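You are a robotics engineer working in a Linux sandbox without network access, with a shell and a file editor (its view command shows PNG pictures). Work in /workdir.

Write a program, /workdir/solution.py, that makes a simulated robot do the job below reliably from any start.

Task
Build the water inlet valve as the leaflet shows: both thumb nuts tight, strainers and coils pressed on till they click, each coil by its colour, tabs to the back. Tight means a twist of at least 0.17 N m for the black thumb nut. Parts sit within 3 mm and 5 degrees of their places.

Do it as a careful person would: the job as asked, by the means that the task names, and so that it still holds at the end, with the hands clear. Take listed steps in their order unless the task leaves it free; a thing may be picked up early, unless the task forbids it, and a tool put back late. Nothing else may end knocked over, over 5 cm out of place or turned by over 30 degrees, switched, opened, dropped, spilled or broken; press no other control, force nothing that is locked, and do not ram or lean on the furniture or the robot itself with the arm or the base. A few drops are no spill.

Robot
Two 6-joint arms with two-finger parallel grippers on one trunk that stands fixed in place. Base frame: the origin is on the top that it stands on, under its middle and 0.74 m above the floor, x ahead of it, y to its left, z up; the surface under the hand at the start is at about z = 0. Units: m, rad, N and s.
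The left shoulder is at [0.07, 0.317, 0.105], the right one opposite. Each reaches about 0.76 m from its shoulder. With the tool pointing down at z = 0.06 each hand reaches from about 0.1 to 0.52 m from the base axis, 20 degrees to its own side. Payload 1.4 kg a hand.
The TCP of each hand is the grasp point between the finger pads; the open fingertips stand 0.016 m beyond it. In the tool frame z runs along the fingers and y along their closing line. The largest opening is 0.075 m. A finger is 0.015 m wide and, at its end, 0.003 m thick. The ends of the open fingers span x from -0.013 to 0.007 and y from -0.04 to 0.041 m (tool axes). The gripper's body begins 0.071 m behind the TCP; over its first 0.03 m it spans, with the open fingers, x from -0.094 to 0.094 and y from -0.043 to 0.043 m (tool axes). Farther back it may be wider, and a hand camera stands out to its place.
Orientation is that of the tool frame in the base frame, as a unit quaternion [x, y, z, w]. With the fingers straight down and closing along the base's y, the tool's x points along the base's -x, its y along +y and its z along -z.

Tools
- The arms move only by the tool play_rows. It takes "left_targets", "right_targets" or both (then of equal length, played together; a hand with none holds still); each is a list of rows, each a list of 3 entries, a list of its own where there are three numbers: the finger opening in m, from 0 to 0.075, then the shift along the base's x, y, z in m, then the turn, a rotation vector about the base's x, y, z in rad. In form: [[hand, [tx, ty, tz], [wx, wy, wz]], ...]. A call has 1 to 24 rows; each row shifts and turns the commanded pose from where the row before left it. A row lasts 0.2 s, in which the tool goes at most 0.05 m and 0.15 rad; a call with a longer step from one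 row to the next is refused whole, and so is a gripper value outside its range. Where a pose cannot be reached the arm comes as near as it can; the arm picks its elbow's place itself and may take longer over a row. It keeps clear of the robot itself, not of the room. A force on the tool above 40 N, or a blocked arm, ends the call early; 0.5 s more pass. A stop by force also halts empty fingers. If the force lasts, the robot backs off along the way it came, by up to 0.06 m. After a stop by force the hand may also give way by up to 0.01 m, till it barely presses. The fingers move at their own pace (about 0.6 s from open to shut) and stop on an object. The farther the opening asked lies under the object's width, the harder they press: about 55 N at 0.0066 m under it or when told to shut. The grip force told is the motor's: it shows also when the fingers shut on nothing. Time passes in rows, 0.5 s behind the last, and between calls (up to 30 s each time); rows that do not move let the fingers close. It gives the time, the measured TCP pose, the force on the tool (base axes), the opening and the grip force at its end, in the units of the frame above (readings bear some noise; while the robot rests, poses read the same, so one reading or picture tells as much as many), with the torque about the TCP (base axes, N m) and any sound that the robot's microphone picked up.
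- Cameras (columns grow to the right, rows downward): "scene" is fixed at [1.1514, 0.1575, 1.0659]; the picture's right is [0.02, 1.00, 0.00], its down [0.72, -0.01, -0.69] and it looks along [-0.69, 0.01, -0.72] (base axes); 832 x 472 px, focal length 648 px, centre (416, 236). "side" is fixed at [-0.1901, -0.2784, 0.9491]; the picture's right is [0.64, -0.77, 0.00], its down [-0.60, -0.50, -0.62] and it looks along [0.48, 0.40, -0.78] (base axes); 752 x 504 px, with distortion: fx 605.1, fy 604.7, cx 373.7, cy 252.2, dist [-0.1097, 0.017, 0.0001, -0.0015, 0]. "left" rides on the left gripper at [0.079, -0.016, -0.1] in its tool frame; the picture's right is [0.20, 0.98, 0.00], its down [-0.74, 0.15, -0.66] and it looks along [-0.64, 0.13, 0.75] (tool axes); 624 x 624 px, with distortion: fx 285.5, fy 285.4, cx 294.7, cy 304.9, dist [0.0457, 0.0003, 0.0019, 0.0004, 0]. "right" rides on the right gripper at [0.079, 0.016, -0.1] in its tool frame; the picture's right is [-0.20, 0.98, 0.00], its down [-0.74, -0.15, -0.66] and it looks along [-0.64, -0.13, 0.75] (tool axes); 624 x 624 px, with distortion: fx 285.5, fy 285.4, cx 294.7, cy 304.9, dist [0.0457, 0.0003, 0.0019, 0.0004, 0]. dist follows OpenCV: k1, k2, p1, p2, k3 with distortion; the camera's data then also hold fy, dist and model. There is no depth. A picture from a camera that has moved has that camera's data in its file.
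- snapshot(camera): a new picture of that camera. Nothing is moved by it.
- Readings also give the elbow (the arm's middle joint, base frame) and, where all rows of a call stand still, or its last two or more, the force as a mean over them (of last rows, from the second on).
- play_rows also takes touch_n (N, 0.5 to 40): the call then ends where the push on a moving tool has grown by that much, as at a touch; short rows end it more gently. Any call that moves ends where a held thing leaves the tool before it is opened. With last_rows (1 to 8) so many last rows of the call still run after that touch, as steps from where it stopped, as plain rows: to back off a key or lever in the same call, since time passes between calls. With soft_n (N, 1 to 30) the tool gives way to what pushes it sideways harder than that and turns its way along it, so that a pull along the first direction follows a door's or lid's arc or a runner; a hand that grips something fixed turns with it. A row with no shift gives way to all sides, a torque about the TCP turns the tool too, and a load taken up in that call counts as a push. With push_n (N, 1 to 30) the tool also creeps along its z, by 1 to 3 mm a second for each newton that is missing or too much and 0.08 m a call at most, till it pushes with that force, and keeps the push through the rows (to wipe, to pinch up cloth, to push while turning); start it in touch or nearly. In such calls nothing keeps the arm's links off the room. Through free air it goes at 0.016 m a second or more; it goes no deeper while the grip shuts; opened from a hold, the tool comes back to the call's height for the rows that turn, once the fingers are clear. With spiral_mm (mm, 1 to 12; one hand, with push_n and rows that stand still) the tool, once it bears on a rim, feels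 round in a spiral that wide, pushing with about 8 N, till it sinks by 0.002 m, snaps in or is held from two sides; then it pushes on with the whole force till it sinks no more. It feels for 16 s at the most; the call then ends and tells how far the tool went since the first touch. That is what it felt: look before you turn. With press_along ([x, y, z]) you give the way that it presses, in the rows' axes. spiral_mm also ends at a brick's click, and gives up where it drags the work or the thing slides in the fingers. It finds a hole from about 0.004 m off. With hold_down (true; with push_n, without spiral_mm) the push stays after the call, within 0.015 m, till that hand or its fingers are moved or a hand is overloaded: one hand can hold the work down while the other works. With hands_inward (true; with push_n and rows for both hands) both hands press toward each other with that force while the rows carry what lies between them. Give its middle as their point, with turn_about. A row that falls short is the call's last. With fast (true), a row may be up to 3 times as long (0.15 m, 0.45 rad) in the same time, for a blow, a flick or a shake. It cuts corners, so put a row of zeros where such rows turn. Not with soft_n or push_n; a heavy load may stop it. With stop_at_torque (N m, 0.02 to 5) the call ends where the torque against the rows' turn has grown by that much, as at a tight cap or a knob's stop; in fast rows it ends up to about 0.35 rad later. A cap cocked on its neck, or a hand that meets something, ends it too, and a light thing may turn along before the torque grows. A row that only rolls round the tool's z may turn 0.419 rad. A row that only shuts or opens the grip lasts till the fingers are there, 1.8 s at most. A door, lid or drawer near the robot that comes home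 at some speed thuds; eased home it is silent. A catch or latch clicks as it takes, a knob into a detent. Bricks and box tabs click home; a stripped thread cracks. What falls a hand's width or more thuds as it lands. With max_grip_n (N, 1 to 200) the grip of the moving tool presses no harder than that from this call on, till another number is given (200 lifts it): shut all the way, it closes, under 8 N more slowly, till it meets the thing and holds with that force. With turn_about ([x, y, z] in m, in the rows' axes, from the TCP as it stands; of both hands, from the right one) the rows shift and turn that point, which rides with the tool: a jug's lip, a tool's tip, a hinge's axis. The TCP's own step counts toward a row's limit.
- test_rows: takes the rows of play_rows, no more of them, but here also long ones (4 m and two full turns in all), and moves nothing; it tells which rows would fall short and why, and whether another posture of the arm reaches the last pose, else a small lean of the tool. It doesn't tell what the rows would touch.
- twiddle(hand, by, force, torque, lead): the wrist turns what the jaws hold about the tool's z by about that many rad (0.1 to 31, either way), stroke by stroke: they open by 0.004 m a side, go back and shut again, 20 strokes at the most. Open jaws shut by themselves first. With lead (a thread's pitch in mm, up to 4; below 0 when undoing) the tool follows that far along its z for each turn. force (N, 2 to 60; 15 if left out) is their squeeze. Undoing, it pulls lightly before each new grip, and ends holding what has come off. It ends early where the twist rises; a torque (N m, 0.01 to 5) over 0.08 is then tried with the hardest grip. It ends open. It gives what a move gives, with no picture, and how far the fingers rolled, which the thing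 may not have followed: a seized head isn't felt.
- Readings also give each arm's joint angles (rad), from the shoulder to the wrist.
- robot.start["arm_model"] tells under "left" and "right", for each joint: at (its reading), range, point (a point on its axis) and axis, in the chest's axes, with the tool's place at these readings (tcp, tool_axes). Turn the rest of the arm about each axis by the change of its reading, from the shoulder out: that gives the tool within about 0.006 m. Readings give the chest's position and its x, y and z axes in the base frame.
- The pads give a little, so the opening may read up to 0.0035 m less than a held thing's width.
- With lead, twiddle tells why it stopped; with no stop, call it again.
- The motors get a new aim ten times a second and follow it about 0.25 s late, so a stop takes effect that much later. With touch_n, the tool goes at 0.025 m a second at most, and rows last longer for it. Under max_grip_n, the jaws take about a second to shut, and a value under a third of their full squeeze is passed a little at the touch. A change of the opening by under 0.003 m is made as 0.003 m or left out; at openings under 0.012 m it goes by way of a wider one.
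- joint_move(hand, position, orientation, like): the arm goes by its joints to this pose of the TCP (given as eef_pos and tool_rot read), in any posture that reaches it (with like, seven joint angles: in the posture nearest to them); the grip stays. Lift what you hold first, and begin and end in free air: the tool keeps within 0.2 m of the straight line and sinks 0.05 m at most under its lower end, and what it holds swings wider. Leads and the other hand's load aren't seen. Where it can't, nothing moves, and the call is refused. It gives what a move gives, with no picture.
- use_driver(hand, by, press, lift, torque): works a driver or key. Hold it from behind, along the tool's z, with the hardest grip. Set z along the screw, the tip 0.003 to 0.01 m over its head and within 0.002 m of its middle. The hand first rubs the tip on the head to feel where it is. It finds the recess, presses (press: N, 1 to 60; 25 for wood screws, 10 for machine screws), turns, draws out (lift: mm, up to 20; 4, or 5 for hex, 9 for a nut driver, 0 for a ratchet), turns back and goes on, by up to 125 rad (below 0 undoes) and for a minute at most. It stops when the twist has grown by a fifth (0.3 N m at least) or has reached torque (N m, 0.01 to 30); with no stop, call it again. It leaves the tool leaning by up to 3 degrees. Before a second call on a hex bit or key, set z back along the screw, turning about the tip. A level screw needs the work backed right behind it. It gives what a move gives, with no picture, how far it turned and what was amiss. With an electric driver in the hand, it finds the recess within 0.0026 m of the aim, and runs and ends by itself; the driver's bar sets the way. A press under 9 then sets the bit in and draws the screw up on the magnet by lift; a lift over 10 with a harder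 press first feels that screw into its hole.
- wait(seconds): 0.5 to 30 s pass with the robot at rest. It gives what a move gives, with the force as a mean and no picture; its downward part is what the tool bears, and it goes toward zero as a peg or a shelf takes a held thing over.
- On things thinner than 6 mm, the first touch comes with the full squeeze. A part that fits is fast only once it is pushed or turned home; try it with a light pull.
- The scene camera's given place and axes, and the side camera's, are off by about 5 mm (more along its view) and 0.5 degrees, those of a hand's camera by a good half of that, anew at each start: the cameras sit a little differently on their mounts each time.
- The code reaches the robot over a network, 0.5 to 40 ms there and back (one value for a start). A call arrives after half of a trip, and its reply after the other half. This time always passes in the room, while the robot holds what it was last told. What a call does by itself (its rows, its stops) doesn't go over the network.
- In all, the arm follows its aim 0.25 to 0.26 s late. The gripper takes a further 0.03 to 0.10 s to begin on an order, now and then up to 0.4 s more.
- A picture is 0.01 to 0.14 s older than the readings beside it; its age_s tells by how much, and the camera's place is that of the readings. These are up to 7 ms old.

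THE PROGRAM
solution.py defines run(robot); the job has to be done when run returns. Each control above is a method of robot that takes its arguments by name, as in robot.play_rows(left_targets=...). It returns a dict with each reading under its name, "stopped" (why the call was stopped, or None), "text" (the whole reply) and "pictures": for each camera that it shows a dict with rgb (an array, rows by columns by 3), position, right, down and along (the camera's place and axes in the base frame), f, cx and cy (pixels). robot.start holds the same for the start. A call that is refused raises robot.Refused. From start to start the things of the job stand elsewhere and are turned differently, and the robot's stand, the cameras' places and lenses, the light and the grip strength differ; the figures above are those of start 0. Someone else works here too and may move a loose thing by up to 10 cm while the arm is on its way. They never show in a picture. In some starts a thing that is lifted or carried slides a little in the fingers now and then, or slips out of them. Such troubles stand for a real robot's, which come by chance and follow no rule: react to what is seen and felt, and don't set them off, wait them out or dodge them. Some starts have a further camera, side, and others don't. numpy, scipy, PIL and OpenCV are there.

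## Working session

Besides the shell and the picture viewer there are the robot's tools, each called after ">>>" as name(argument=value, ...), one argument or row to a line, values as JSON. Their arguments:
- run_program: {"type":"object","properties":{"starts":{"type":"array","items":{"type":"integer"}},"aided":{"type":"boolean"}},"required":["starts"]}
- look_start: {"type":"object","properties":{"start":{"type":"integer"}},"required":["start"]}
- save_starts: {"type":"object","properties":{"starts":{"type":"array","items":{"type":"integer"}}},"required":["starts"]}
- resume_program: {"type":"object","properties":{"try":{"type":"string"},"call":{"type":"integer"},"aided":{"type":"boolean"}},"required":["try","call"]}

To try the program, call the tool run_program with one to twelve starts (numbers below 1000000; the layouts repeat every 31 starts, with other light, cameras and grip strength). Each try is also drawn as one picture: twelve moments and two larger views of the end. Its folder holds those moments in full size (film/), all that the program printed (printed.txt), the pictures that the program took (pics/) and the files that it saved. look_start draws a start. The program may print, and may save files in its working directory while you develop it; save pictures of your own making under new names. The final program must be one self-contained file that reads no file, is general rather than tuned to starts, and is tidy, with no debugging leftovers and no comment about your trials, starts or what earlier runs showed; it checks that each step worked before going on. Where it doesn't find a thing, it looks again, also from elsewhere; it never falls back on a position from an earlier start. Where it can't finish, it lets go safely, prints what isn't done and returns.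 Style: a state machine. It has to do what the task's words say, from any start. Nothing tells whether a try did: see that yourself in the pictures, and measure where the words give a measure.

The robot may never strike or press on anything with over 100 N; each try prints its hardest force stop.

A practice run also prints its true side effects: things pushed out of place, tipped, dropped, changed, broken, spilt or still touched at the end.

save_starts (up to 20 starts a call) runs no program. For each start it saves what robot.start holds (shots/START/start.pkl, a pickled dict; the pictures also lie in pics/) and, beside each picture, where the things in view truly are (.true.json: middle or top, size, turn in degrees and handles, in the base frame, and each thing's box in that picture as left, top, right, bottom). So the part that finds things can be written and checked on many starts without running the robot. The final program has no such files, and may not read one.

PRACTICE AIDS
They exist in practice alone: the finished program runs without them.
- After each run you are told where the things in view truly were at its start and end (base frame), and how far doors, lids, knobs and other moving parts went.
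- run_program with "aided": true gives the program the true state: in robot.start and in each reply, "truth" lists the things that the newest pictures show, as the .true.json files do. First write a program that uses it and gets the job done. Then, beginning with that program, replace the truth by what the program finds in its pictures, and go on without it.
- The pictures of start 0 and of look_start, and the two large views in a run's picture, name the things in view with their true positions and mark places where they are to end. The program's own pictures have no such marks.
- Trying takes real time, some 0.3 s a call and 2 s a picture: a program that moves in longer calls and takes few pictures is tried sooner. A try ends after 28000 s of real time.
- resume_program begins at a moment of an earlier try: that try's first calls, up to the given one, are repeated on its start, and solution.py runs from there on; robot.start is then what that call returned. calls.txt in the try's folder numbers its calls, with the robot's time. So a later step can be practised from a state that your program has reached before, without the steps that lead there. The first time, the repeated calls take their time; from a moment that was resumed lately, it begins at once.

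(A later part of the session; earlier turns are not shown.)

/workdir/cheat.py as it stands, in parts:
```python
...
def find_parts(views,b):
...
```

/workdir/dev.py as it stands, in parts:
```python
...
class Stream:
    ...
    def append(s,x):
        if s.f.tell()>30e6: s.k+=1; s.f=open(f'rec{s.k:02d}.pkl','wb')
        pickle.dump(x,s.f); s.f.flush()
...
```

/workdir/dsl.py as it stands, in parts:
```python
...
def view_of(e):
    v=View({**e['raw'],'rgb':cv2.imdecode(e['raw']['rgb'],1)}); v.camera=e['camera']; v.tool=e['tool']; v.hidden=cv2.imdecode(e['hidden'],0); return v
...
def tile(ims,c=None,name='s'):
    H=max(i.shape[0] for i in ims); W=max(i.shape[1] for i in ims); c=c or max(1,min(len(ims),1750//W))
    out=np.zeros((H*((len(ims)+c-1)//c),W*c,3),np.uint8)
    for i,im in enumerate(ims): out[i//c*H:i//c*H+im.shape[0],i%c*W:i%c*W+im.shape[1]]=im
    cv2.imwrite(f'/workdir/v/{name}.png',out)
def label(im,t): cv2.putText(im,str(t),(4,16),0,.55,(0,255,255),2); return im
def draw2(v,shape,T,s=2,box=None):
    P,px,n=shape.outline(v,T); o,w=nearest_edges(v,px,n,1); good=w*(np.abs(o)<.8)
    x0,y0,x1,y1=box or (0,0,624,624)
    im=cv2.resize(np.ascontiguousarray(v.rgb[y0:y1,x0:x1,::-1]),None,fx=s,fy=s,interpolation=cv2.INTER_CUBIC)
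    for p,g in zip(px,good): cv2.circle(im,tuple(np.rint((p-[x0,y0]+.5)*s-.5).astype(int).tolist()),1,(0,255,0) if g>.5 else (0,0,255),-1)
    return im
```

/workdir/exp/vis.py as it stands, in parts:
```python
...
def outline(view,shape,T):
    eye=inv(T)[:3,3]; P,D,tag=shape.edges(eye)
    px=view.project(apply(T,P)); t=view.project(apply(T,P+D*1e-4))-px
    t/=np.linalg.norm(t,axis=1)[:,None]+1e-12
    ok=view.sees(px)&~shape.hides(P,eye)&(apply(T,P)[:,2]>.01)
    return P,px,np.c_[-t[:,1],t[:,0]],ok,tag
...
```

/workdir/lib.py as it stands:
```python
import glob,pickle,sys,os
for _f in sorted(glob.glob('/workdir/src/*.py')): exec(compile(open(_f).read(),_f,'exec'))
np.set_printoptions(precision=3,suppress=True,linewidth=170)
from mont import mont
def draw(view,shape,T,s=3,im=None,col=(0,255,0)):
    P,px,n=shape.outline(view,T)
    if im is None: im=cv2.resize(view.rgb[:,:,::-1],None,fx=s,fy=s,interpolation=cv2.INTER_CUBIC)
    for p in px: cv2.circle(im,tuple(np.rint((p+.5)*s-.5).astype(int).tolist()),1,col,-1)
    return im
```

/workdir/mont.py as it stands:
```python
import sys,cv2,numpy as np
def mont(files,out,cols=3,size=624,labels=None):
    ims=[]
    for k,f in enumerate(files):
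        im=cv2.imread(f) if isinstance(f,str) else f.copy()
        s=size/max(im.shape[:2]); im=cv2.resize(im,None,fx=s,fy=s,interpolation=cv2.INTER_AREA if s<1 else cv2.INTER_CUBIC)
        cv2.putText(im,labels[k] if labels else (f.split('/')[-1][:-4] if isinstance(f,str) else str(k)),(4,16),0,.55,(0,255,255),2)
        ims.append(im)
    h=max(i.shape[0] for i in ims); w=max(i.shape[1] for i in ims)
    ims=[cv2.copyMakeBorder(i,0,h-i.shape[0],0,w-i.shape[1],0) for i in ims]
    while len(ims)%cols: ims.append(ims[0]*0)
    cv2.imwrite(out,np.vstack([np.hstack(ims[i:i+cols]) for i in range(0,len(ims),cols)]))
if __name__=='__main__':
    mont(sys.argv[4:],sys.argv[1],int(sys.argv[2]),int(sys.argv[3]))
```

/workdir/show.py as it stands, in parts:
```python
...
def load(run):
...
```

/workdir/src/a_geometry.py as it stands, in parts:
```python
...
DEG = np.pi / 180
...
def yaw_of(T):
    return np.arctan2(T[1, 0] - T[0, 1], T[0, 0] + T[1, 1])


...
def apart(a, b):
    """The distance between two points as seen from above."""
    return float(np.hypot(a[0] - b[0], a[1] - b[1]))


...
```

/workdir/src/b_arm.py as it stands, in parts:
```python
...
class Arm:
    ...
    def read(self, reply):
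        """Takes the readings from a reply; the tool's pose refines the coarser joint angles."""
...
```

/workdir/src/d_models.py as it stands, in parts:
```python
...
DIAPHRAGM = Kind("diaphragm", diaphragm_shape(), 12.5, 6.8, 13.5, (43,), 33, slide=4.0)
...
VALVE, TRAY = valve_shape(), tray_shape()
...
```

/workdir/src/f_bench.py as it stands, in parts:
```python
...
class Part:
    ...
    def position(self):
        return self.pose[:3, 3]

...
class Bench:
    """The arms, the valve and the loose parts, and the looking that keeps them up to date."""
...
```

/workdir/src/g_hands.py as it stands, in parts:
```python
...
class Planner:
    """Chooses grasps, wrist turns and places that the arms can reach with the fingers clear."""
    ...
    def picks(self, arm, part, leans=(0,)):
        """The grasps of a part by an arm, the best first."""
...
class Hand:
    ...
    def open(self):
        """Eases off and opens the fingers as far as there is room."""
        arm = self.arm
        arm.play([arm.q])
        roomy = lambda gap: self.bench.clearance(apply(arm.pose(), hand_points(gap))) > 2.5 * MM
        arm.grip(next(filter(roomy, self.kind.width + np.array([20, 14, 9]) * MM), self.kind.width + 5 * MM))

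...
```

```bash
cd /workdir && cat src/h_job.py; cat dev.py; cat mk.sh; cat lg.sh
```

```text
# --------------------------------------------------------------------------- the state machine

class Job:
    """Each state is a method that does its bit and returns the next state."""

    PATIENCE = 10  # setbacks that one step may have

    def __init__(self, robot):
        self.bench = Bench(robot)
        self.planner = Planner(self.bench)
        self.views = []
        self.seat = None       # the step at hand
        self.fittings = None   # how the builder can bring a part into that seat
        self.part = self.hand = None
        self.place = None      # where the part is put down, unless it goes straight into the seat
        self.rest = None       # where it has come to rest in the seat
        self.fastened = False  # it has clicked, or it is tight
        self.unchecked = False  # a part may be in or on the seat
        self.spot = None       # where a part was lost
        self.setbacks = self.rounds = 0

    def run(self):
        state = self.wake
        while state is not None:
            try:
                state = state()
            except (Setback, self.bench.robot.Refused, ArithmeticError, ValueError) as setback:
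                print(f"Setback: {setback}.")
                self.setbacks += 1
                endings = [self.give_up, self.withdraw, self.report]
                state = ([self.recover] * self.PATIENCE + endings)[self.setbacks - 1]

    # Getting to know the bench.

    def wake(self):
        bench = self.bench
        for arm in bench.arms:
            bench.calibrate_mount(arm, bench.robot.start["pictures"][arm.side])
            bench.park(arm)
        return self.survey

    def survey(self):
        self.views = self.bench.survey()
        return self.calibrate

    def calibrate(self):
        bench = self.bench
        guess = bench.find_valve(self.views)
        if guess is None:
            raise Setback("the valve is not to be seen")
        bench.builder, bench.helper = sorted(bench.arms, key=lambda arm: apart(arm.base, guess[:3, 3]))
        bench.valve = None
        bench.valve = bench.calibrate_joints(bench.builder, guess)
        bench.calibrate_joints(bench.helper, bench.valve)
        for view in self.views:
            view.camera = view.arm.pose(view.joints) @ view.arm.mount
        bench.trays = find_trays(self.views, bench)
        bench.parts = find_parts(self.views, bench)
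        self.seat, self.setbacks = bench.seats[0], 0
        return self.choose if self.all_found() else self.search

    def all_found(self):
        return not any(self.bench.lacks(kind, self.bench.parts) for kind in KINDS)

    def search(self):
        """Looks for loose parts where one was lost and, if any is still lacking, everywhere."""
        bench, spot, self.spot = self.bench, self.spot, None
        older = bench.parts if spot is None else sorted(bench.parts, key=lambda part: -apart(part.position, spot))
        bench.note(find_parts(bench.survey(spot), bench), older)
        return self.choose if spot is None or self.all_found() else self.search

    # One step of the leaflet.

    def choose(self):
        """Picks a part for the seat at hand and the way of that part: straight in, or by a stop."""
        bench, planner = self.bench, self.planner
        self.hand = self.place = None
        self.rounds += 1
        if self.rounds > 2 * self.PATIENCE:
            return self.give_up
        parts = [part for part in bench.parts if part.kind is self.seat.kind]
        if not parts:
            raise Setback(f"no {self.seat.kind.name} is to be seen")
        self.fittings = planner.fittings(self.seat)
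        on_valve = [part for part in parts if bench.over_valve(part.position)]
        for self.part in on_valve or sorted(parts, key=lambda part: apart(part.position, bench.builder.base)):
            grasp = planner.direct(self.part, self.fittings)
            if grasp is None:
                grasp = planner.any_grasp(self.part)
                self.place = grasp and planner.staging(grasp, self.part, self.fittings)
                if self.place is None:
                    continue
            self.hand = Hand(bench, grasp)
            return self.pick
        raise Setback(f"no {self.seat.kind.name} can be brought to its seat")

    def pick(self):
        hand, part = self.hand, self.part
        self.fastened, part.doubted = False, True
        part.spurned.append(hand.grasp)
        if not hand.approach(part):
            part.doubted, part.spurned = False, []
            return self.choose
        hand.take(part)
        self.bench.parts.remove(part)
        self.rest = self.bench.valve @ self.seat.pose(0, NUT.seated + NUT.slide)
        if part.kind is NUT and np.linalg.norm(part.position - self.rest[:3, 3] + UP * 3 * MM) < 6 * MM:
            self.rest[:2, 3] = part.position[:2]
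            return self.screw
        hand.lift()
        return self.insert if self.place is None else self.hand_over

    def hand_over(self):
        self.bench.parts.append(Part(self.seat.kind, self.hand.set_down(self.place)))
        return self.choose

    def insert(self):
        self.rest = self.hand.insert(self.seat, self.fittings[self.hand.grasp.heading][1])
        return {"lay": self.release, "press": self.press, "screw": self.screw}[self.seat.kind.fasten]

    def press(self):
        """A coil is pressed on as it is held; round a strainer, the fingertips would bear on the port."""
        self.fastened = self.seat.kind in COILS and self.hand.press()
        return self.release if self.fastened else self.press_on_top

    def press_on_top(self):
        self.hand.get_on_top(self.rest)
        self.fastened = self.hand.press()
        if not self.fastened:
            raise Setback(f"the {self.seat} does not click")
        return self.release

    def screw(self):
        self.fastened = self.hand.screw(self.rest)
        return self.release

    def release(self):
        self.hand.let_go()
        return self.check

    def check(self):
        if not self.is_done(self.bench.in_seat(self.seat, self.bench.picture(self.hand.arm))):
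            raise Setback(f"the {self.seat} is not home")
        return self.tick_off

    def is_done(self, T):
        return T is not None and self.seat.holds(T) and (self.fastened or self.seat.kind.fasten == "lay")

    def tick_off(self):
        self.seat.done, self.hand = True, None
        self.fastened = self.unchecked = False
        self.setbacks = self.rounds = 0
        waiting = [seat for seat in self.bench.seats if not seat.done]
        if waiting:
            self.seat = waiting[0]
            return self.choose
        return self.withdraw

    # Setbacks and endings.

    def recover(self):
        """A part that is still held gets another go, or is put down to be taken anew."""
        bench, hand = self.bench, self.hand
        if self.seat is None:
            return self.survey
        if hand is not None and hand.holding() and not self.fastened:
            hand.lift()
            if bench.valve_lost:
                bench.refind_valve()
                return self.put_aside
            return self.insert if self.place is None and self.setbacks % 2 else self.put_aside
        if hand is not None:
            self.hand, self.spot = None, hand.arm.pose()[:3, 3]
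            self.unchecked = bench.over_valve(self.spot, 0.03)
            hand.let_go()
        if bench.valve_lost:
            bench.refind_valve()
        return self.inspect if self.unchecked else self.search

    def put_aside(self):
        self.fittings = self.planner.fittings(self.seat)
        self.place = self.planner.staging(self.hand.grasp, self.part, self.fittings)
        if self.place is None:
            raise Setback(f"there is no room to put the {self.seat.kind.name} down")
        return self.hand_over

    def inspect(self):
        """Takes a close look at the seat: its part may be home, sit askew or be missing."""
        bench, seat, kind = self.bench, self.seat, self.seat.kind
        bench.parts = [part for part in bench.parts if not bench.over_valve(part.position)]
        self.fittings = self.planner.fittings(seat)
        headings = sorted(self.fittings, key=lambda heading: self.fittings[heading][0])
        seen = None
        for heading, height in zip(headings * 2, (LOOK / 2, LOOK)):
            over = seat.pose(self.fittings[heading][1], kind.mouths[0] + kind.top - kind.tips + height)
            tool = bench.valve @ over @ Grasp(bench.builder, kind, heading).tool()
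            bench.travel(bench.builder, bench.builder.reaching(tool))
            T = bench.in_seat(seat, bench.picture(bench.builder))
            if self.is_done(T):
                return self.tick_off
            seen = seen if T is None else T
        self.unchecked = False
        if seen is None:
            return self.tick_off if self.fastened else self.search
        bench.parts.append(Part(kind, bench.valve @ seen))
        return self.choose

    def give_up(self):
        """Puts down what is held, on the bare table if there is room."""
        hand = self.hand
        if hand is not None and hand.holding() and not self.fastened:
            hand.lift()
            self.put_aside()
            self.hand_over()
        return self.withdraw

    def withdraw(self):
        if self.hand is not None and self.hand.held is not None:
            self.hand.let_go()
        if self.bench.active is not None:
            self.bench.park(self.bench.active)
        return self.report

    def report(self):
        missing = [str(seat) for seat in self.bench.seats if not seat.done]
        print("Not done: " + ", ".join(missing) + "." if missing else "The valve is built.")


def run(robot):
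    Job(robot).run()
# ---- development harness
import pickle, time, traceback
np.set_printoptions(precision=2,suppress=True,linewidth=200)
import sys,os,resource; T0=time.time()
class Stream:
    f=open('rec00.pkl','wb'); k=0
    def append(s,x):
        if s.f.tell()>30e6: s.k+=1; s.f=open(f'rec{s.k:02d}.pkl','wb')
        pickle.dump(x,s.f); s.f.flush()
REC=Stream(); OUT=open('log.txt','w'); NPIC=[0]
def log(*a): print(*a,file=OUT,flush=True)
class Rec:
    def __init__(s,r): s.r=r; s.start=r.start; s.Refused=r.Refused; s.n=0; s.t=0; s.truth=r.start.get('truth',[]); REC.append(('start',{},r.start))
    def __getattr__(s,name):
        def call(**k):
            s.n+=1; rep=getattr(s.r,name)(**k); s.t=rep.get('t',s.t); c=dict(rep)
            if name=='snapshot':
                NPIC[0]+=1; s.truth=rep.get('truth',[]); c['pictures']={a:{**b,'rgb':cv2.imencode('.png',b['rgb'])[1]} for a,b in rep['pictures'].items()}
            elif name!='test_rows':
                extra=[l for l in rep['text'].split('\n') if not any(l.startswith(p) for p in('t:','left_','right_','chest','left joints allow','right joints allow','truth'))]
                if extra or rep['stopped']: log(f'   [{s.n} t={s.t}] {name}',{a:b for a,b in k.items() if 'targets' not in a},rep['stopped'],extra)
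            REC.append((name,k,c)); return rep
        return call
_fit=fit; FITS=[]; QUIET=[0]
def fit(view,shape,guess,spread,*a,**k):
    f=_fit(view,shape,guess,spread,*a,**k); d=difference(f.pose,guess)
    if QUIET[0]: return f
    name=next((k.name for k in KINDS if k.shape is shape),'valve' if len(shape.points)>300 else 'other')
    log(f'   fit#{NPIC[0]} {name} q={f.quality:.2f} n={f.count} at',f.pose[:3,3]*1e3,f'tilt {tilt_of(f.pose)/DEG:.1f} moved',d[:3]*1e3,d[3:]/DEG)
    FITS.append((NPIC[0],name,shape.outline(view,f.pose)[1].astype(np.float32),f.quality)); return f
_settle=Arm.settle
def settle(s,goal,*a,**k):
    n=s.robot.n; e0=difference(goal,s.pose()); ok=_settle(s,goal,*a,**k); e=difference(goal,s.pose())
    log(f'   settle {ok} calls={s.robot.n-n} from',e0[:3]*1e3,e0[3:]/DEG,'to',e[:3]*1e3,e[3:]/DEG); return ok
Arm.settle=settle
def finish(robot):
    REC.append(('fits',{},FITS)); log('calls',robot.n,'pictures',NPIC[0],'t',robot.t,'cpu',time.process_time(),'wall',time.time()-T0,'MB',resource.getrusage(0).ru_maxrss//1024)
NAMES={'black thumb nut':'thumb nut'}
def rel(R,b,name,at):
    v=[a for a in R.truth if a['name']=='valve body']
    if v: R.W=standing(v[0]['centre'][:2]+[0],v[0]['yaw']*DEG)
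    if 'W' not in R.__dict__: return
    for a in R.truth:
        p=apply(inv(R.W),a['centre'])
        if NAMES.get(a['name'],a['name'])==name and apart(p,at)<.022: log('   truth',a['name'],p*1e3,'yaw',round(a['yaw']-yaw_of(R.W)/DEG),'tilt',a.get('tilt'))
def trace(cls,name,after=None):
    f=getattr(cls,name)
    def g(s,*a,**k):
        try: r=f(s,*a,**k)
        except Exception as e:
            if not hasattr(e,'told'): e.told=1; log(f'SETBACK in {name}: {e} [call {RR[0].n} pic {NPIC[0]}]','' if isinstance(e,Setback) else traceback.format_exc())
            raise
        if after: after(s,r,*a)
        return r
    g.__name__=name; setattr(cls,name,g)
RR=[None]
def _chosen(j,r):
    if j.hand: g=j.hand.grasp; log('=====',j.seat,'call',RR[0].n,'t',RR[0].t,'wall',round(time.time()-T0),g.arm.side,'part',j.part.position*1e3,f'heading {g.heading/DEG:.0f} lean {g.lean} cost {g.cost:.2f}','place',None if j.place is None else (j.place[:2,3]*1e3,round(yaw_of(j.place)/DEG)))
def _radial(h,v): o=h.arm.outward(h.foot()[:3,3]); return np.array([o,np.cross(UP,o),UP])@v
trace(Job,'choose',_chosen)
for n_ in('pick','hand_over','insert','press','press_on_top','screw','release','recover','survey','calibrate'): trace(Job,n_)
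for n_ in('check','inspect','search','put_aside','give_up','withdraw'): trace(Job,n_)
def _in_seat(b,*a):
    QUIET[0]+=1
    try: T=_is(b,*a)
    finally: QUIET[0]-=1
    d=None if T is None else difference(T,a[0].pose())
    log(' INSEAT',NPIC[0],*([None] if d is None else [d[:3]*1e3,d[3:]/DEG])); rel(RR[0],b,a[0].kind.name,a[0].position); return T
_is=Bench.in_seat; Bench.in_seat=_in_seat
def _look(h,view,fresh=False):
    old=h.held; QUIET[0]+=1
    try: _lh(h,view,fresh)
    finally: QUIET[0]-=1
    if h.held is not old: d=difference(h.held,old); log(' HELD' if fresh else ' SLID',NPIC[0],h.held[:3,3]*1e3,'by',d[:3]*1e3,d[3:]/DEG)
    FITS.append((NPIC[0],'held',h.kind.shape.outline(copy_unhidden(view),view.tool@h.held)[1].astype(np.float32),0))
def copy_unhidden(v): v=copy(v); v.hidden=v.hidden*0; return v
_lh=Hand.look_in_hand; Hand.look_in_hand=_look
def _rim(h,p):
    old=h.held; _lr(h,p); log(' RIM',(h.held-old)[:3,3]*1e3)
_lr=Hand.learn_from_rim; Hand.learn_from_rim=_rim
trace(Hand,'take',lambda h,r,*a:log(' TAKEN gap',h.arm.gap,'held',h.held[:3,3]*1e3,'tilt %.1f'%(tilt_of(h.foot())/DEG)))
trace(Hand,'align',lambda h,m,*a:log(' ALIGNED',_radial(h,(h.foot()-m)[:3,3])*1e3,difference(h.foot(),m)[3:]/DEG,'call',RR[0].n))
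def _entered(h,r,m,p):
    log(' ENTER',r,_radial(h,(h.foot()-m)[:3,3])*1e3,'F',h.arm.force)
    if r and BIAS:
        QUIET[0]+=1
        v=h.bench.picture(h.arm); v.hide(h.kind.shape.hulls(),h.foot()); V=h.bench.lock_valve(v,h.bench.valve); QUIET[0]-=1
        if V is not None:
            e=(h.foot()-V@p)[:3,3]; u=(h.foot()-v.camera)[:3,3]; u/=np.linalg.norm(u); uh=u[:2]/np.hypot(*u[:2])
            log(' BIAS',h.kind.name.split()[-1],'%.2f %.2f %.2f'%(e[:2]@uh*1e3,(uh[0]*e[1]-uh[1]*e[0])*1e3,np.hypot(*u[:2])))
BIAS=False
trace(Hand,'enter',_entered)
trace(Hand,'lower',lambda h,r,*a:log(' LOWER short %.1f'%(r*1e3),'F',h.arm.force))
trace(Hand,'bear',lambda h,r,F,*a:log(' BEAR',F,r,'z %.1f'%(h.foot()[2,3]*1e3),'F',h.arm.force))
trace(Hand,'swing_limit',lambda h,r,*a:log(' LIMIT %.2f'%r))
trace(Hand,'regrip',lambda h,r,*a:log(' REGRIP',h.arm.gap,'z %.1f'%((h.arm.pose()[2,3]-TIP)*1e3)))
trace(Hand,'tighten',lambda h,r,ax,*a:log(' TIGHTEN',r,'swing %.2f'%h.swing(ax)))
trace(Bench,'calibrate_joints',lambda b,r,a,*k:log('CALIBRATED',a.side,a.offset/DEG,a.stand[:3,3]*1e3,r[:3,3]*1e3))
trace(Bench,'survey',lambda b,r,*a:log('SURVEYED',NPIC[0],len(r)))
def quiet(name):
    f=globals()[name]
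    def g(*a,**k):
        QUIET[0]+=1
        try: r=f(*a,**k)
        finally: QUIET[0]-=1
        if name=='find_parts': log('PARTS',[(p.kind.name,np.round(p.position*1e3).tolist(),round(yaw_of(p.pose)/DEG)) for p in r])
        if name=='find_trays': log('TRAYS',[(np.round(T[:2,3]*1e3).tolist(),round(yaw_of(T)/DEG)) for T in r])
        return r
    globals()[name]=g
for n_ in('find_parts','find_trays'): quiet(n_)
trace(Bench,'refind_valve',lambda b,r:log('REFOUND',b.valve[:2,3]*1e3,yaw_of(b.valve)/DEG))
def run(robot):
    R=RR[0]=Rec(robot)
    try: experiment(R) if 'experiment' in globals() else Job(R).run()
    except Exception: log(traceback.format_exc()); print(traceback.format_exc()[-300:])
    finish(R)
Job.PATIENCE=5

#!/bin/bash
cd /workdir; cat src/*.py dev.py $1 > solution.py; python -m pyflakes solution.py 2>/dev/null | head; python -c "compile(open('solution.py').read(),'s','exec')"
#!/bin/bash
# lg.sh RUN [pattern] : condensed log
for d in runs/$1*; do echo "## $d $(stat -c %y $d/log.txt | cut -c12-19)"; grep -E "${2:-=====|SETBACK|ENTER False|TIGHTEN|Traceback|Error|^calls|stopped|heard}" $d/log.txt | cut -c1-${3:-130}; done
```

```bash
cd /workdir && cat x6.py; ls runs | tail -20; grep -E "DROP|PARTS|TRAYS|SETBACK|skip|None" runs/025_start50/log.txt | cut -c1-260 | head -50
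```

```text
def save_views(name,views,b):
    pickle.dump([dict(fn='find_parts',pic=0,done=[s.done for s in b.seats],valve=b.valve,trays=b.trays,arms=[{k:v for k,v in a.__dict__.items() if k not in('robot','chain')} for a in b.arms],builder=b.builder.side,views=[dict(v.info,camera=v.camera,tool=v.tool,hidden=cv2.imencode('.png',v.hidden)[1]) for v in views])],open(name+'.pkl','wb'))
_pic=Bench.picture; LAST=[None]; _app=Stream.append
def _append(s,x): LAST[0]=x; _app(s,x)
Stream.append=_append
def picture(b,arm):
    v=_pic(b,arm); v.info=dict(pic=NPIC[0],raw=LAST[0][2]['pictures'][arm.side],gap=arm.gap,truth=RR[0].truth,side=arm.side); return v
Bench.picture=picture
def experiment(R):
    j=Job(R); s=j.wake
    while s not in (j.choose,j.search): s=s()
    b=j.bench; save_views('before',j.views,b); rng=np.random.default_rng(int(abs(b.valve[0,3])*1e6))
    j.seat=b.seats[9]; s=j.choose
    for k in range(14):
        try: s=s()
        except Setback: s=j.recover
        if s==j.tick_off: break
    log('STRAINER',s.__name__)
    for part in sorted(b.parts,key=lambda p:(p.position[1]>b.valve[1,3],-p.kind.top)):
        if part.kind is PLATE: continue
        g=j.planner.any_grasp(part)
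        if g is None: continue
        h=Hand(b,g); a=h.arm
        try:
            h.approach(part); h.take(part); b.parts.remove(part); a.rise(.025)
            lean=rng.choice([0,0,.5]); T=shifted(a.pose(),UP*rng.uniform(.03,.075))
            if lean: T[:3,:3]=rot(np.cross(a.outward(T[:3,3]),UP)*lean)@T[:3,:3]; T[2,3]+=.02
            a.line(T); a.grip(OPEN); log('DROPPED',part.kind.name,part.position*1e3,'lean',lean,'z',h.foot()[2,3])
        except Setback as e: log('SKIP',e); h.let_go()
    log('DROPS DONE call',R.n)
    save_views('after',b.survey(),b)
    b.park(b.active); R.snapshot(camera='scene')
    for t in R.truth: log('END',t['name'],t['centre'],t['tilt'],t['foot_top_z'])
023_start35
023_start36
023_start47
023_start62
023_start71
023_start73
024_start10
024_start12
024_start13
024_start17
024_start19
024_start26
024_start7
024_start8
025_start14
025_start18
025_start20
025_start21
025_start27
025_start50
TRAYS [([315.0, 265.0], 90), ([315.0, -282.0], 92)]
PARTS [('blue coil', [242.0, -208.0, 5.0], -88), ('strainer', [388.0, 210.0, 2.0], 0), ('strainer', [388.0, 279.0, 2.0], 0), ('diaphragm', [247.0, 192.0, 4.0], 0), ('thumb nut', [408.0, -297.0, 2.0], 0), ('red coil', [243.0, -309.0, 3.0], 168), ('guide tube', 
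===== strainer at -23 mm call 165 t 273.3 wall 295 right part [170.05  61.54   0.08] heading 60 lean 0 cost 0.00 place None
   [211 t=329.5] play_rows {} None ['heard: snap']
DROPPED blue coil [ 242.19 -208.68    3.79] lean 0.0 z 0.08374938615788217
DROPPED red coil [ 243.51 -308.26    3.03] lean 0.0 z 0.05893341206054168
   [261 t=401.0] play_rows {} None ['heard: thud']
DROPPED white coil [ 222.07 -370.3     3.41] lean 0.5 z 0.11499236598343879
DROPPED thumb nut [ 408.15 -298.95    1.78] lean 0.5 z 0.08389469208272365
DROPPED thumb nut [ 407.06 -219.01    1.91] lean 0.5 z 0.08502374576911503
   [302 t=463.3] play_rows {} None ['heard: thud']
DROPPED guide tube [317.52 192.54   0.89] lean 0.5 z 0.09813048708468627
DROPPED guide tube [317.37 261.87   0.89] lean 0.0 z 0.06897732589852845
DROPPED guide tube [316.86 332.75   1.12] lean 0.5 z 0.08928896366285655
DROPPED strainer [387.24 278.96   0.7 ] lean 0.0 z 0.07895206360468968
DROPPED diaphragm [247.56 191.97   3.07] lean 0.0 z 0.08828440501044861
DROPPED diaphragm [251.99 417.21  -1.35] lean 0.0 z 0.0919940350508554
DROPS DONE call 383
```

```bash
cd /workdir && cat dsl.py t66.py; cat dump.py; ls ds; nproc; free -g
```

```text
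exec(open('/workdir/lib.py').read())
def entries(fn,runs='*',pics=None):
    for f in sorted(glob.glob(f'/workdir/ds/{runs}.pkl')):
        for e in pickle.load(open(f,'rb')):
            if e['fn']==fn and (pics is None or e['pic'] in pics): e['run']=os.path.basename(f)[:-4].replace('_start','/'); yield e
def view_of(e):
    v=View({**e['raw'],'rgb':cv2.imdecode(e['raw']['rgb'],1)}); v.camera=e['camera']; v.tool=e['tool']; v.hidden=cv2.imdecode(e['hidden'],0); return v
def bench_of(e):
    b=Bench.__new__(Bench); b.valve=e['valve']; b.parts=[]; b.trays=[]
    b.seats=[Seat(kind,np.array([x*MM,y*MM,kind.seated]),d) for (kind,x,y),d in zip(LEAFLET,e['done'])]; return b
def tile(ims,c=None,name='s'):
    H=max(i.shape[0] for i in ims); W=max(i.shape[1] for i in ims); c=c or max(1,min(len(ims),1750//W))
    out=np.zeros((H*((len(ims)+c-1)//c),W*c,3),np.uint8)
    for i,im in enumerate(ims): out[i//c*H:i//c*H+im.shape[0],i%c*W:i%c*W+im.shape[1]]=im
    cv2.imwrite(f'/workdir/v/{name}.png',out)
def label(im,t): cv2.putText(im,str(t),(4,16),0,.55,(0,255,255),2); return im
def draw2(v,shape,T,s=2,box=None):
    P,px,n=shape.outline(v,T); o,w=nearest_edges(v,px,n,1); good=w*(np.abs(o)<.8)
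    x0,y0,x1,y1=box or (0,0,624,624)
    im=cv2.resize(np.ascontiguousarray(v.rgb[y0:y1,x0:x1,::-1]),None,fx=s,fy=s,interpolation=cv2.INTER_CUBIC)
    for p,g in zip(px,good): cv2.circle(im,tuple(np.rint((p-[x0,y0]+.5)*s-.5).astype(int).tolist()),1,(0,255,0) if g>.5 else (0,0,255),-1)
    return im
exec(open('/workdir/dsl.py').read())
e=next(entries('find_parts'))
print([(np.round(T[:2,3]*1e3),round(yaw_of(T)/DEG)) for T in e['trays']]); print([(KINDS[k].name,np.round(T[:3,3]*1e3)) for k,T in e['result']])
ims=[]; tr={}
for ve in e['views']:
    v=view_of(ve)
    for a in ve['truth']: tr[a['name'],tuple(a['centre'])]=a['yaw']
    for T in e['trays']:
        if len(TRAY.outline(v,T)[0])>40: ims.append(label(draw2(v,TRAY,T,1.3),ve['pic']))
print(tr); tile(ims[:1]+ims[-1:],2)
"""dump.py RUN SRC : replays a run with the code it ran with; saves the vision calls to ds/RUN.pkl"""
import sys,glob,pickle,cv2
from show import load
RUN,src=sys.argv[1:3]
exec(''.join(open(f).read() for f in sorted(glob.glob(src+'/*.py'))))
REC,FITS,S=load(RUN)
class Done(BaseException): pass
class Play:
    class Refused(Exception): pass
    def __init__(s): s.start=REC[0][2]; s.n=0; s.pic=0; s.truth=None
    def __getattr__(s,name):
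        def call(**k):
            s.n+=1
            if s.n>=len(REC): raise Done
            if REC[s.n][0]=='snapshot' and name!='snapshot': s.n+=1; s.pic+=1
            n,kk,r=REC[s.n]
            if n!=name:
                if name=='joint_move': s.n-=1; raise s.Refused()
                print('DIVERGED',s.n,n,name); raise Done
            if n=='snapshot':
                s.pic+=1; s.truth=r.get('truth'); s.raw=list(r['pictures'].values())[0]; r={**r,'pictures':{a:{**b,'rgb':cv2.imdecode(b['rgb'],1)} for a,b in r['pictures'].items()}}
            return r
        return call
R=Play(); OUT=[]; J=Job(R); Job.PATIENCE=5
def vs(v): return dict(pic=R.pic,call=R.n,raw=R.raw,camera=v.camera.copy(),tool=v.tool.copy(),gap=v.arm.gap,side=v.arm.side,hidden=cv2.imencode('.png',v.hidden)[1],truth=R.truth,done=[s.done for s in J.bench.seats],valve=None if J.bench.valve is None else J.bench.valve.copy())
def hook(cls,name,f):
    o=getattr(cls,name)
    def g(s,*a,**k):
        e=f(s,*a,**k)
        if e: e['fn']=name; OUT.append(e)
        r=o(s,*a,**k)
        if e: e['result']=s.held.copy() if name=='look_in_hand' else r
        return r
    setattr(cls,name,g)
idx=lambda s:None if s is None else J.bench.seats.index(s)
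hook(Bench,'lock_valve',lambda b,v,g,pending=False: J.seat and dict(vs(v),guess=g.copy(),also=idx(J.seat) if pending else None,seat=idx(J.seat)))
hook(Bench,'in_seat',lambda b,s,v:dict(vs(v),seat=idx(s)))
hook(Hand,'locate',lambda h,v,g,close:dict(vs(v),guess=g.copy(),reach=8 if close else 22,kind=KINDS.index(h.kind)))
hook(Hand,'look_in_hand',lambda h,v,fresh=False:dict(vs(v),held=h.held.copy(),fresh=fresh,kind=KINDS.index(h.kind),grasp=(h.grasp.heading,h.grasp.lean,h.grasp.aside)))
_pic=Bench.picture
def picture(b,arm): v=_pic(b,arm); v.info=dict(pic=R.pic,raw=R.raw,gap=arm.gap,truth=R.truth,side=arm.side); return v
Bench.picture=picture
_fp=find_parts
def find_parts(views,b):
    r=_fp(views,b); OUT.append(dict(fn='find_parts',pic=R.pic,done=[s.done for s in b.seats],valve=b.valve.copy(),trays=b.trays,result=[(KINDS.index(p.kind),p.pose) for p in r],views=[dict(v.info,camera=v.camera,tool=v.tool,hidden=cv2.imencode('.png',v.hidden)[1]) for v in views])); return r
try: J.run()
except Done: pass
print(RUN,R.n,len(REC),len(OUT)); pickle.dump(OUT,open(f'ds/{RUN}.pkl','wb'))
023_start71.pkl
src_023
src_024
2
               total        used        free      shared  buff/cache   available
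Mem:               3           0           3           0           0           3
Swap:              0           0           0
```

```bash
cd /workdir && cat lib.py; cat > t67.py <<'EOF'
exec(open('/workdir/dsl.py').read())
def load_e(run,name):
    e=pickle.load(open(f'runs/{run}/{name}.pkl','rb'))[0]
    start=pickle.load(open(f'runs/{run}/rec00.pkl','rb'))[2]
    class R: pass
    R.start=start
    b=Bench(R); b.valve=e['valve']; b.trays=e['trays']
    for a,d in zip(b.arms,e['arms']): a.__dict__.update(d)
    for s,d in zip(b.seats,e['done']): s.done=d
    b.builder=[a for a in b.arms if a.side==e['builder']][0]; b.helper=[a for a in b.arms if a.side!=e['builder']][0]
    views=[view_of(v) for v in e['views']]
    tr={}
    for ve in e['views']:
        for a in ve['truth']: tr[a['name'],tuple(np.round(a['centre'],2))]=a
    return b,views,list(tr.values())
if __name__=='__main__':
  for run in sorted(glob.glob('runs/025*')):
    b,views,tr=load_e(run[5:],'before')
    print(run,[(np.round(T[:2,3]*1e3).tolist(),round(yaw_of(T)/DEG)) for T in b.trays])
    print('  true',[(a['name'],a['centre'],a['yaw'],a['size']) for a in tr if 'tray' in a['name']])
    parts=find_parts(views,b); b.parts=parts
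    d=[]
    for p in parts:
        t=min(tr,key=lambda a:apart(a['centre'],p.position)+('tray' in a['name'])); d.append((p.position[:2]-t['centre'][:2])*1e3)
    d=np.array(d); y=np.array([p.position[1] for p in parts])
    print('  part err left',d[y>0].mean(0),'right',d[y<0].mean(0))
    pl=Planner(b)
    for p in parts:
        if p.kind is DIAPHRAGM:
            g=[g for a in b.arms for g in pl.picks(a,p,pl.LEANS)]
            print('   ',p.position*1e3,'r',min(apart(a.base,p.position) for a in b.arms),len(g),[(round(x.heading/DEG),x.lean,round(x.aside*1e3),round(x.cost,1)) for x in sorted(g,key=lambda x:x.cost)[:6]])
EOF
python t67.py
```

```text
import glob,pickle,sys,os
for _f in sorted(glob.glob('/workdir/src/*.py')): exec(compile(open(_f).read(),_f,'exec'))
np.set_printoptions(precision=3,suppress=True,linewidth=170)
from mont import mont
def draw(view,shape,T,s=3,im=None,col=(0,255,0)):
    P,px,n=shape.outline(view,T)
    if im is None: im=cv2.resize(view.rgb[:,:,::-1],None,fx=s,fy=s,interpolation=cv2.INTER_CUBIC)
    for p in px: cv2.circle(im,tuple(np.rint((p+.5)*s-.5).astype(int).tolist()),1,col,-1)
    return im
runs/025_start14 [([332.0, -100.0], 0), ([322.0, 465.0], 90)]
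  true [('seal tray', [0.334, 0.46, 0.007], -90.0, [0.26, 0.27, 0.014]), ('coil tray', [0.334, -0.1, 0.008], -90.0, [0.26, 0.27, 0.016])]
  part err left [-7.814  5.907] right [-0.619  1.904]
    [249.198 395.129   4.152] r 0.2117674039775438 178 [(30, 0, 0, np.float64(0.0)), (15, 0, 0, np.float64(0.0)), (45, 0, 0, np.float64(0.0)), (0, 0, 0, np.float64(0.1)), (60, 0, 0, np.float64(0.1)), (345, 0, 0, np.float64(0.1))]
    [165.994 418.415   2.756] r 0.15892445619655823 122 [(0, 0, 0, np.float64(0.4)), (165, 0, 0, np.float64(0.5)), (0, 0.23, 0, np.float64(0.6)), (180, -0.23, 0, np.float64(0.7)), (165, -0.23, 0, np.float64(1.0)), (0, 0.46, 0, np.float64(1.1))]
    [122.089 478.191   3.401] r 0.18869799051322275 196 [(75, 0, 0, np.float64(0.0)), (60, 0, 0, np.float64(0.0)), (90, 0, 0, np.float64(0.0)), (45, 0, 0, np.float64(0.1)), (105, 0, 0, np.float64(0.1)), (30, 0, 0, np.float64(0.1))]
runs/025_start18 [([332.0, 468.0], 90), ([342.0, -98.0], 92)]
  true [('seal tray', [0.334, 0.46, 0.007], -90.0, [0.26, 0.27, 0.014]), ('coil tray', [0.334, -0.1, 0.008], -90.0, [0.26, 0.27, 0.016])]
  part err left [-0.277  7.242] right [13.917  2.989]
    [257.177 394.125   6.192] r 0.21849129419632857 181 [(30, 0, 0, np.float64(0.0)), (15, 0, 0, np.float64(0.0)), (45, 0, 0, np.float64(0.0)), (0, 0, 0, np.float64(0.1)), (60, 0, 0, np.float64(0.1)), (345, 0, 0, np.float64(0.1))]
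    [237.912 563.333   4.267] r 0.3178005029742866 142 [(90, 0, 0, np.float64(0.1)), (75, 0, 0, np.float64(0.1)), (105, 0, 0, np.float64(0.2)), (75, 0.23, 0, np.float64(0.5)), (90, 0.23, 0, np.float64(0.5)), (90, -0.23, 0, np.float64(0.5))]
    [ 67.459 532.395   4.14 ] r 0.23251474920813406 182 [(90, 0, 0, np.float64(0.0)), (75, 0, 0, np.float64(0.0)), (105, 0, 0, np.float64(0.0)), (60, 0, 0, np.float64(0.1)), (120, 0, 0, np.float64(0.1)), (45, 0, 0, np.float64(0.1))]
runs/025_start20 [([310.0, -95.0], 92), ([305.0, 470.0], 0)]
  true [('seal tray', [0.334, 0.46, 0.007], -90.0, [0.26, 0.27, 0.014]), ('coil tray', [0.331, -0.094, 0.008], -89.0, [0.26, 0.27, 0.016])]
  part err left [-23.752   0.805] right [-17.673   0.092]
    [125.432 455.286   0.518] r 0.1685088014429554 197 [(75, 0, 0, np.float64(0.0)), (60, 0, 0, np.float64(0.0)), (90, 0, 0, np.float64(0.0)), (45, 0, 0, np.float64(0.0)), (105, 0, 0, np.float64(0.1)), (30, 0, 0, np.float64(0.1))]
    [ 47.145 492.604   0.523] r 0.19303271247397763 198 [(90, 0, 0, np.float64(0.0)), (105, 0, 0, np.float64(0.0)), (75, 0, 0, np.float64(0.0)), (120, 0, 0, np.float64(0.1)), (60, 0, 0, np.float64(0.1)), (135, 0, 0, np.float64(0.1))]
    [232.379 390.49    3.354] r 0.19468717024085314 157 [(30, 0, 0, np.float64(0.0)), (15, 0, 0, np.float64(0.0)), (45, 0, 0, np.float64(0.0)), (0, 0, 0, np.float64(0.1)), (60, 0, 0, np.float64(0.1)), (345, 0, 0, np.float64(0.1))]
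runs/025_start21 [([328.0, 472.0], 90), ([335.0, -90.0], 90)]
  true [('seal tray', [0.334, 0.46, 0.007], -90.0, [0.26, 0.27, 0.014]), ('coil tray', [0.334, -0.1, 0.008], -90.0, [0.26, 0.27, 0.016])]
  part err left [-3.285 10.014] right [3.064 4.956]
    [253.054 468.686   4.855] r 0.25636860201723827 161 [(30, 0, 0, np.float64(0.0)), (45, 0, 0, np.float64(0.0)), (15, 0, 0, np.float64(0.0)), (60, 0, 0, np.float64(0.1)), (0, 0, 0, np.float64(0.1)), (75, 0, 0, np.float64(0.1))]
    [253.738 399.828   2.834] r 0.21794526091313446 175 [(15, 0, 0, np.float64(0.0)), (30, 0, 0, np.float64(0.0)), (0, 0, 0, np.float64(0.0)), (45, 0, 0, np.float64(0.1)), (345, 0, 0, np.float64(0.1)), (60, 0, 0, np.float64(0.1))]
    [108.168 469.583   2.221] r 0.17629072315583047 198 [(75, 0, 0, np.float64(0.0)), (60, 0, 0, np.float64(0.0)), (90, 0, 0, np.float64(0.0)), (45, 0, 0, np.float64(0.0)), (105, 0, 0, np.float64(0.1)), (30, 0, 0, np.float64(0.1))]
runs/025_start27 [([320.0, -402.0], 90), ([315.0, 157.0], 0)]
  true [('coil tray', [0.334, -0.4, 0.008], -90.0, [0.26, 0.27, 0.016]), ('seal tray', [0.334, 0.16, 0.007], 0.0, [0.26, 0.27, 0.014])]
  part err left [-12.036  -4.043] right [-11.308  -6.73 ]
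    [173.803 148.817   1.168] r 0.19065707315613203 24 [(180, 0, 0, np.float64(1.8)), (180, -0.23, 0, np.float64(2.4)), (180, -0.23, 0, np.float64(2.5)), (0, 0.23, 0, np.float64(2.6)), (0, 0.23, 0, np.float64(2.7)), (0, 0.46, 0, np.float64(2.7))]
    [226.425 321.567  -1.042] r 0.17793537847677046 173 [(60, 0, 0, np.float64(0.1)), (75, 0, 0, np.float64(0.1)), (90, 0, 0, np.float64(0.2)), (270, 0, 0, np.float64(0.2)), (105, 0, 0, np.float64(0.2)), (120, 0, 0, np.float64(0.3))]
    [391.405  76.375   1.784] r 0.4045380395140016 192 [(270, 0, 0, np.float64(0.1)), (285, 0, 0, np.float64(0.2)), (255, 0, 0, np.float64(0.2)), (300, 0, 0, np.float64(0.3)), (75, 0, 0, np.float64(0.3)), (315, 0, 0, np.float64(0.4))]
runs/025_start50 [([315.0, 265.0], 90), ([315.0, -282.0], 92)]
  true [('coil tray', [0.328, -0.281, 0.008], -89.0, [0.26, 0.27, 0.016]), ('seal tray', [0.334, 0.26, 0.007], -90.0, [0.26, 0.27, 0.014])]
  part err left [-8.705  2.977] right [-7.111  1.44 ]
    [247.472 192.052   3.614] r 0.22938480942085301 202 [(330, 0, 0, np.float64(0.0)), (345, 0, 0, np.float64(0.0)), (315, 0, 0, np.float64(0.0)), (0, 0, 0, np.float64(0.1)), (300, 0, 0, np.float64(0.1)), (15, 0, 0, np.float64(0.1))]
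    [167.749 316.988   1.28 ] r 0.12364616659029139 16 [(0, 0, 0, np.float64(2.0)), (0, 0.23, 0, np.float64(2.2)), (0, 0.46, 0, np.float64(2.3)), (0, 0, 0, np.float64(4.0)), (0, 0.23, 0, np.float64(4.2)), (0, 0.46, 0, np.float64(4.3))]
    [251.774 415.435   1.008] r 0.23646402848187004 109 [(90, 0, 0, np.float64(0.1)), (90, -0.23, 0, np.float64(0.6)), (90, 0.23, 0, np.float64(0.6)), (75, 0, 0, np.float64(0.6)), (105, 0, 0, np.float64(0.7)), (90, -0.46, 0, np.float64(1.0))]
```

```bash
cd /workdir && cat > t68.py <<'EOF'
__name__='x'; exec(open('/workdir/t67.py').read())
b,views,tr=load_e('025_start50','before')
ims=[]
for i,v in enumerate(views):
    for T in b.trays:
        if len(TRAY.outline(v,T)[0])>45: ims.append(label(draw2(v,TRAY,T,1.35),i))
print(len(ims)); tile(ims[:2]+ims[-2:],2)
EOF
python t68.py
```

```text
4
```

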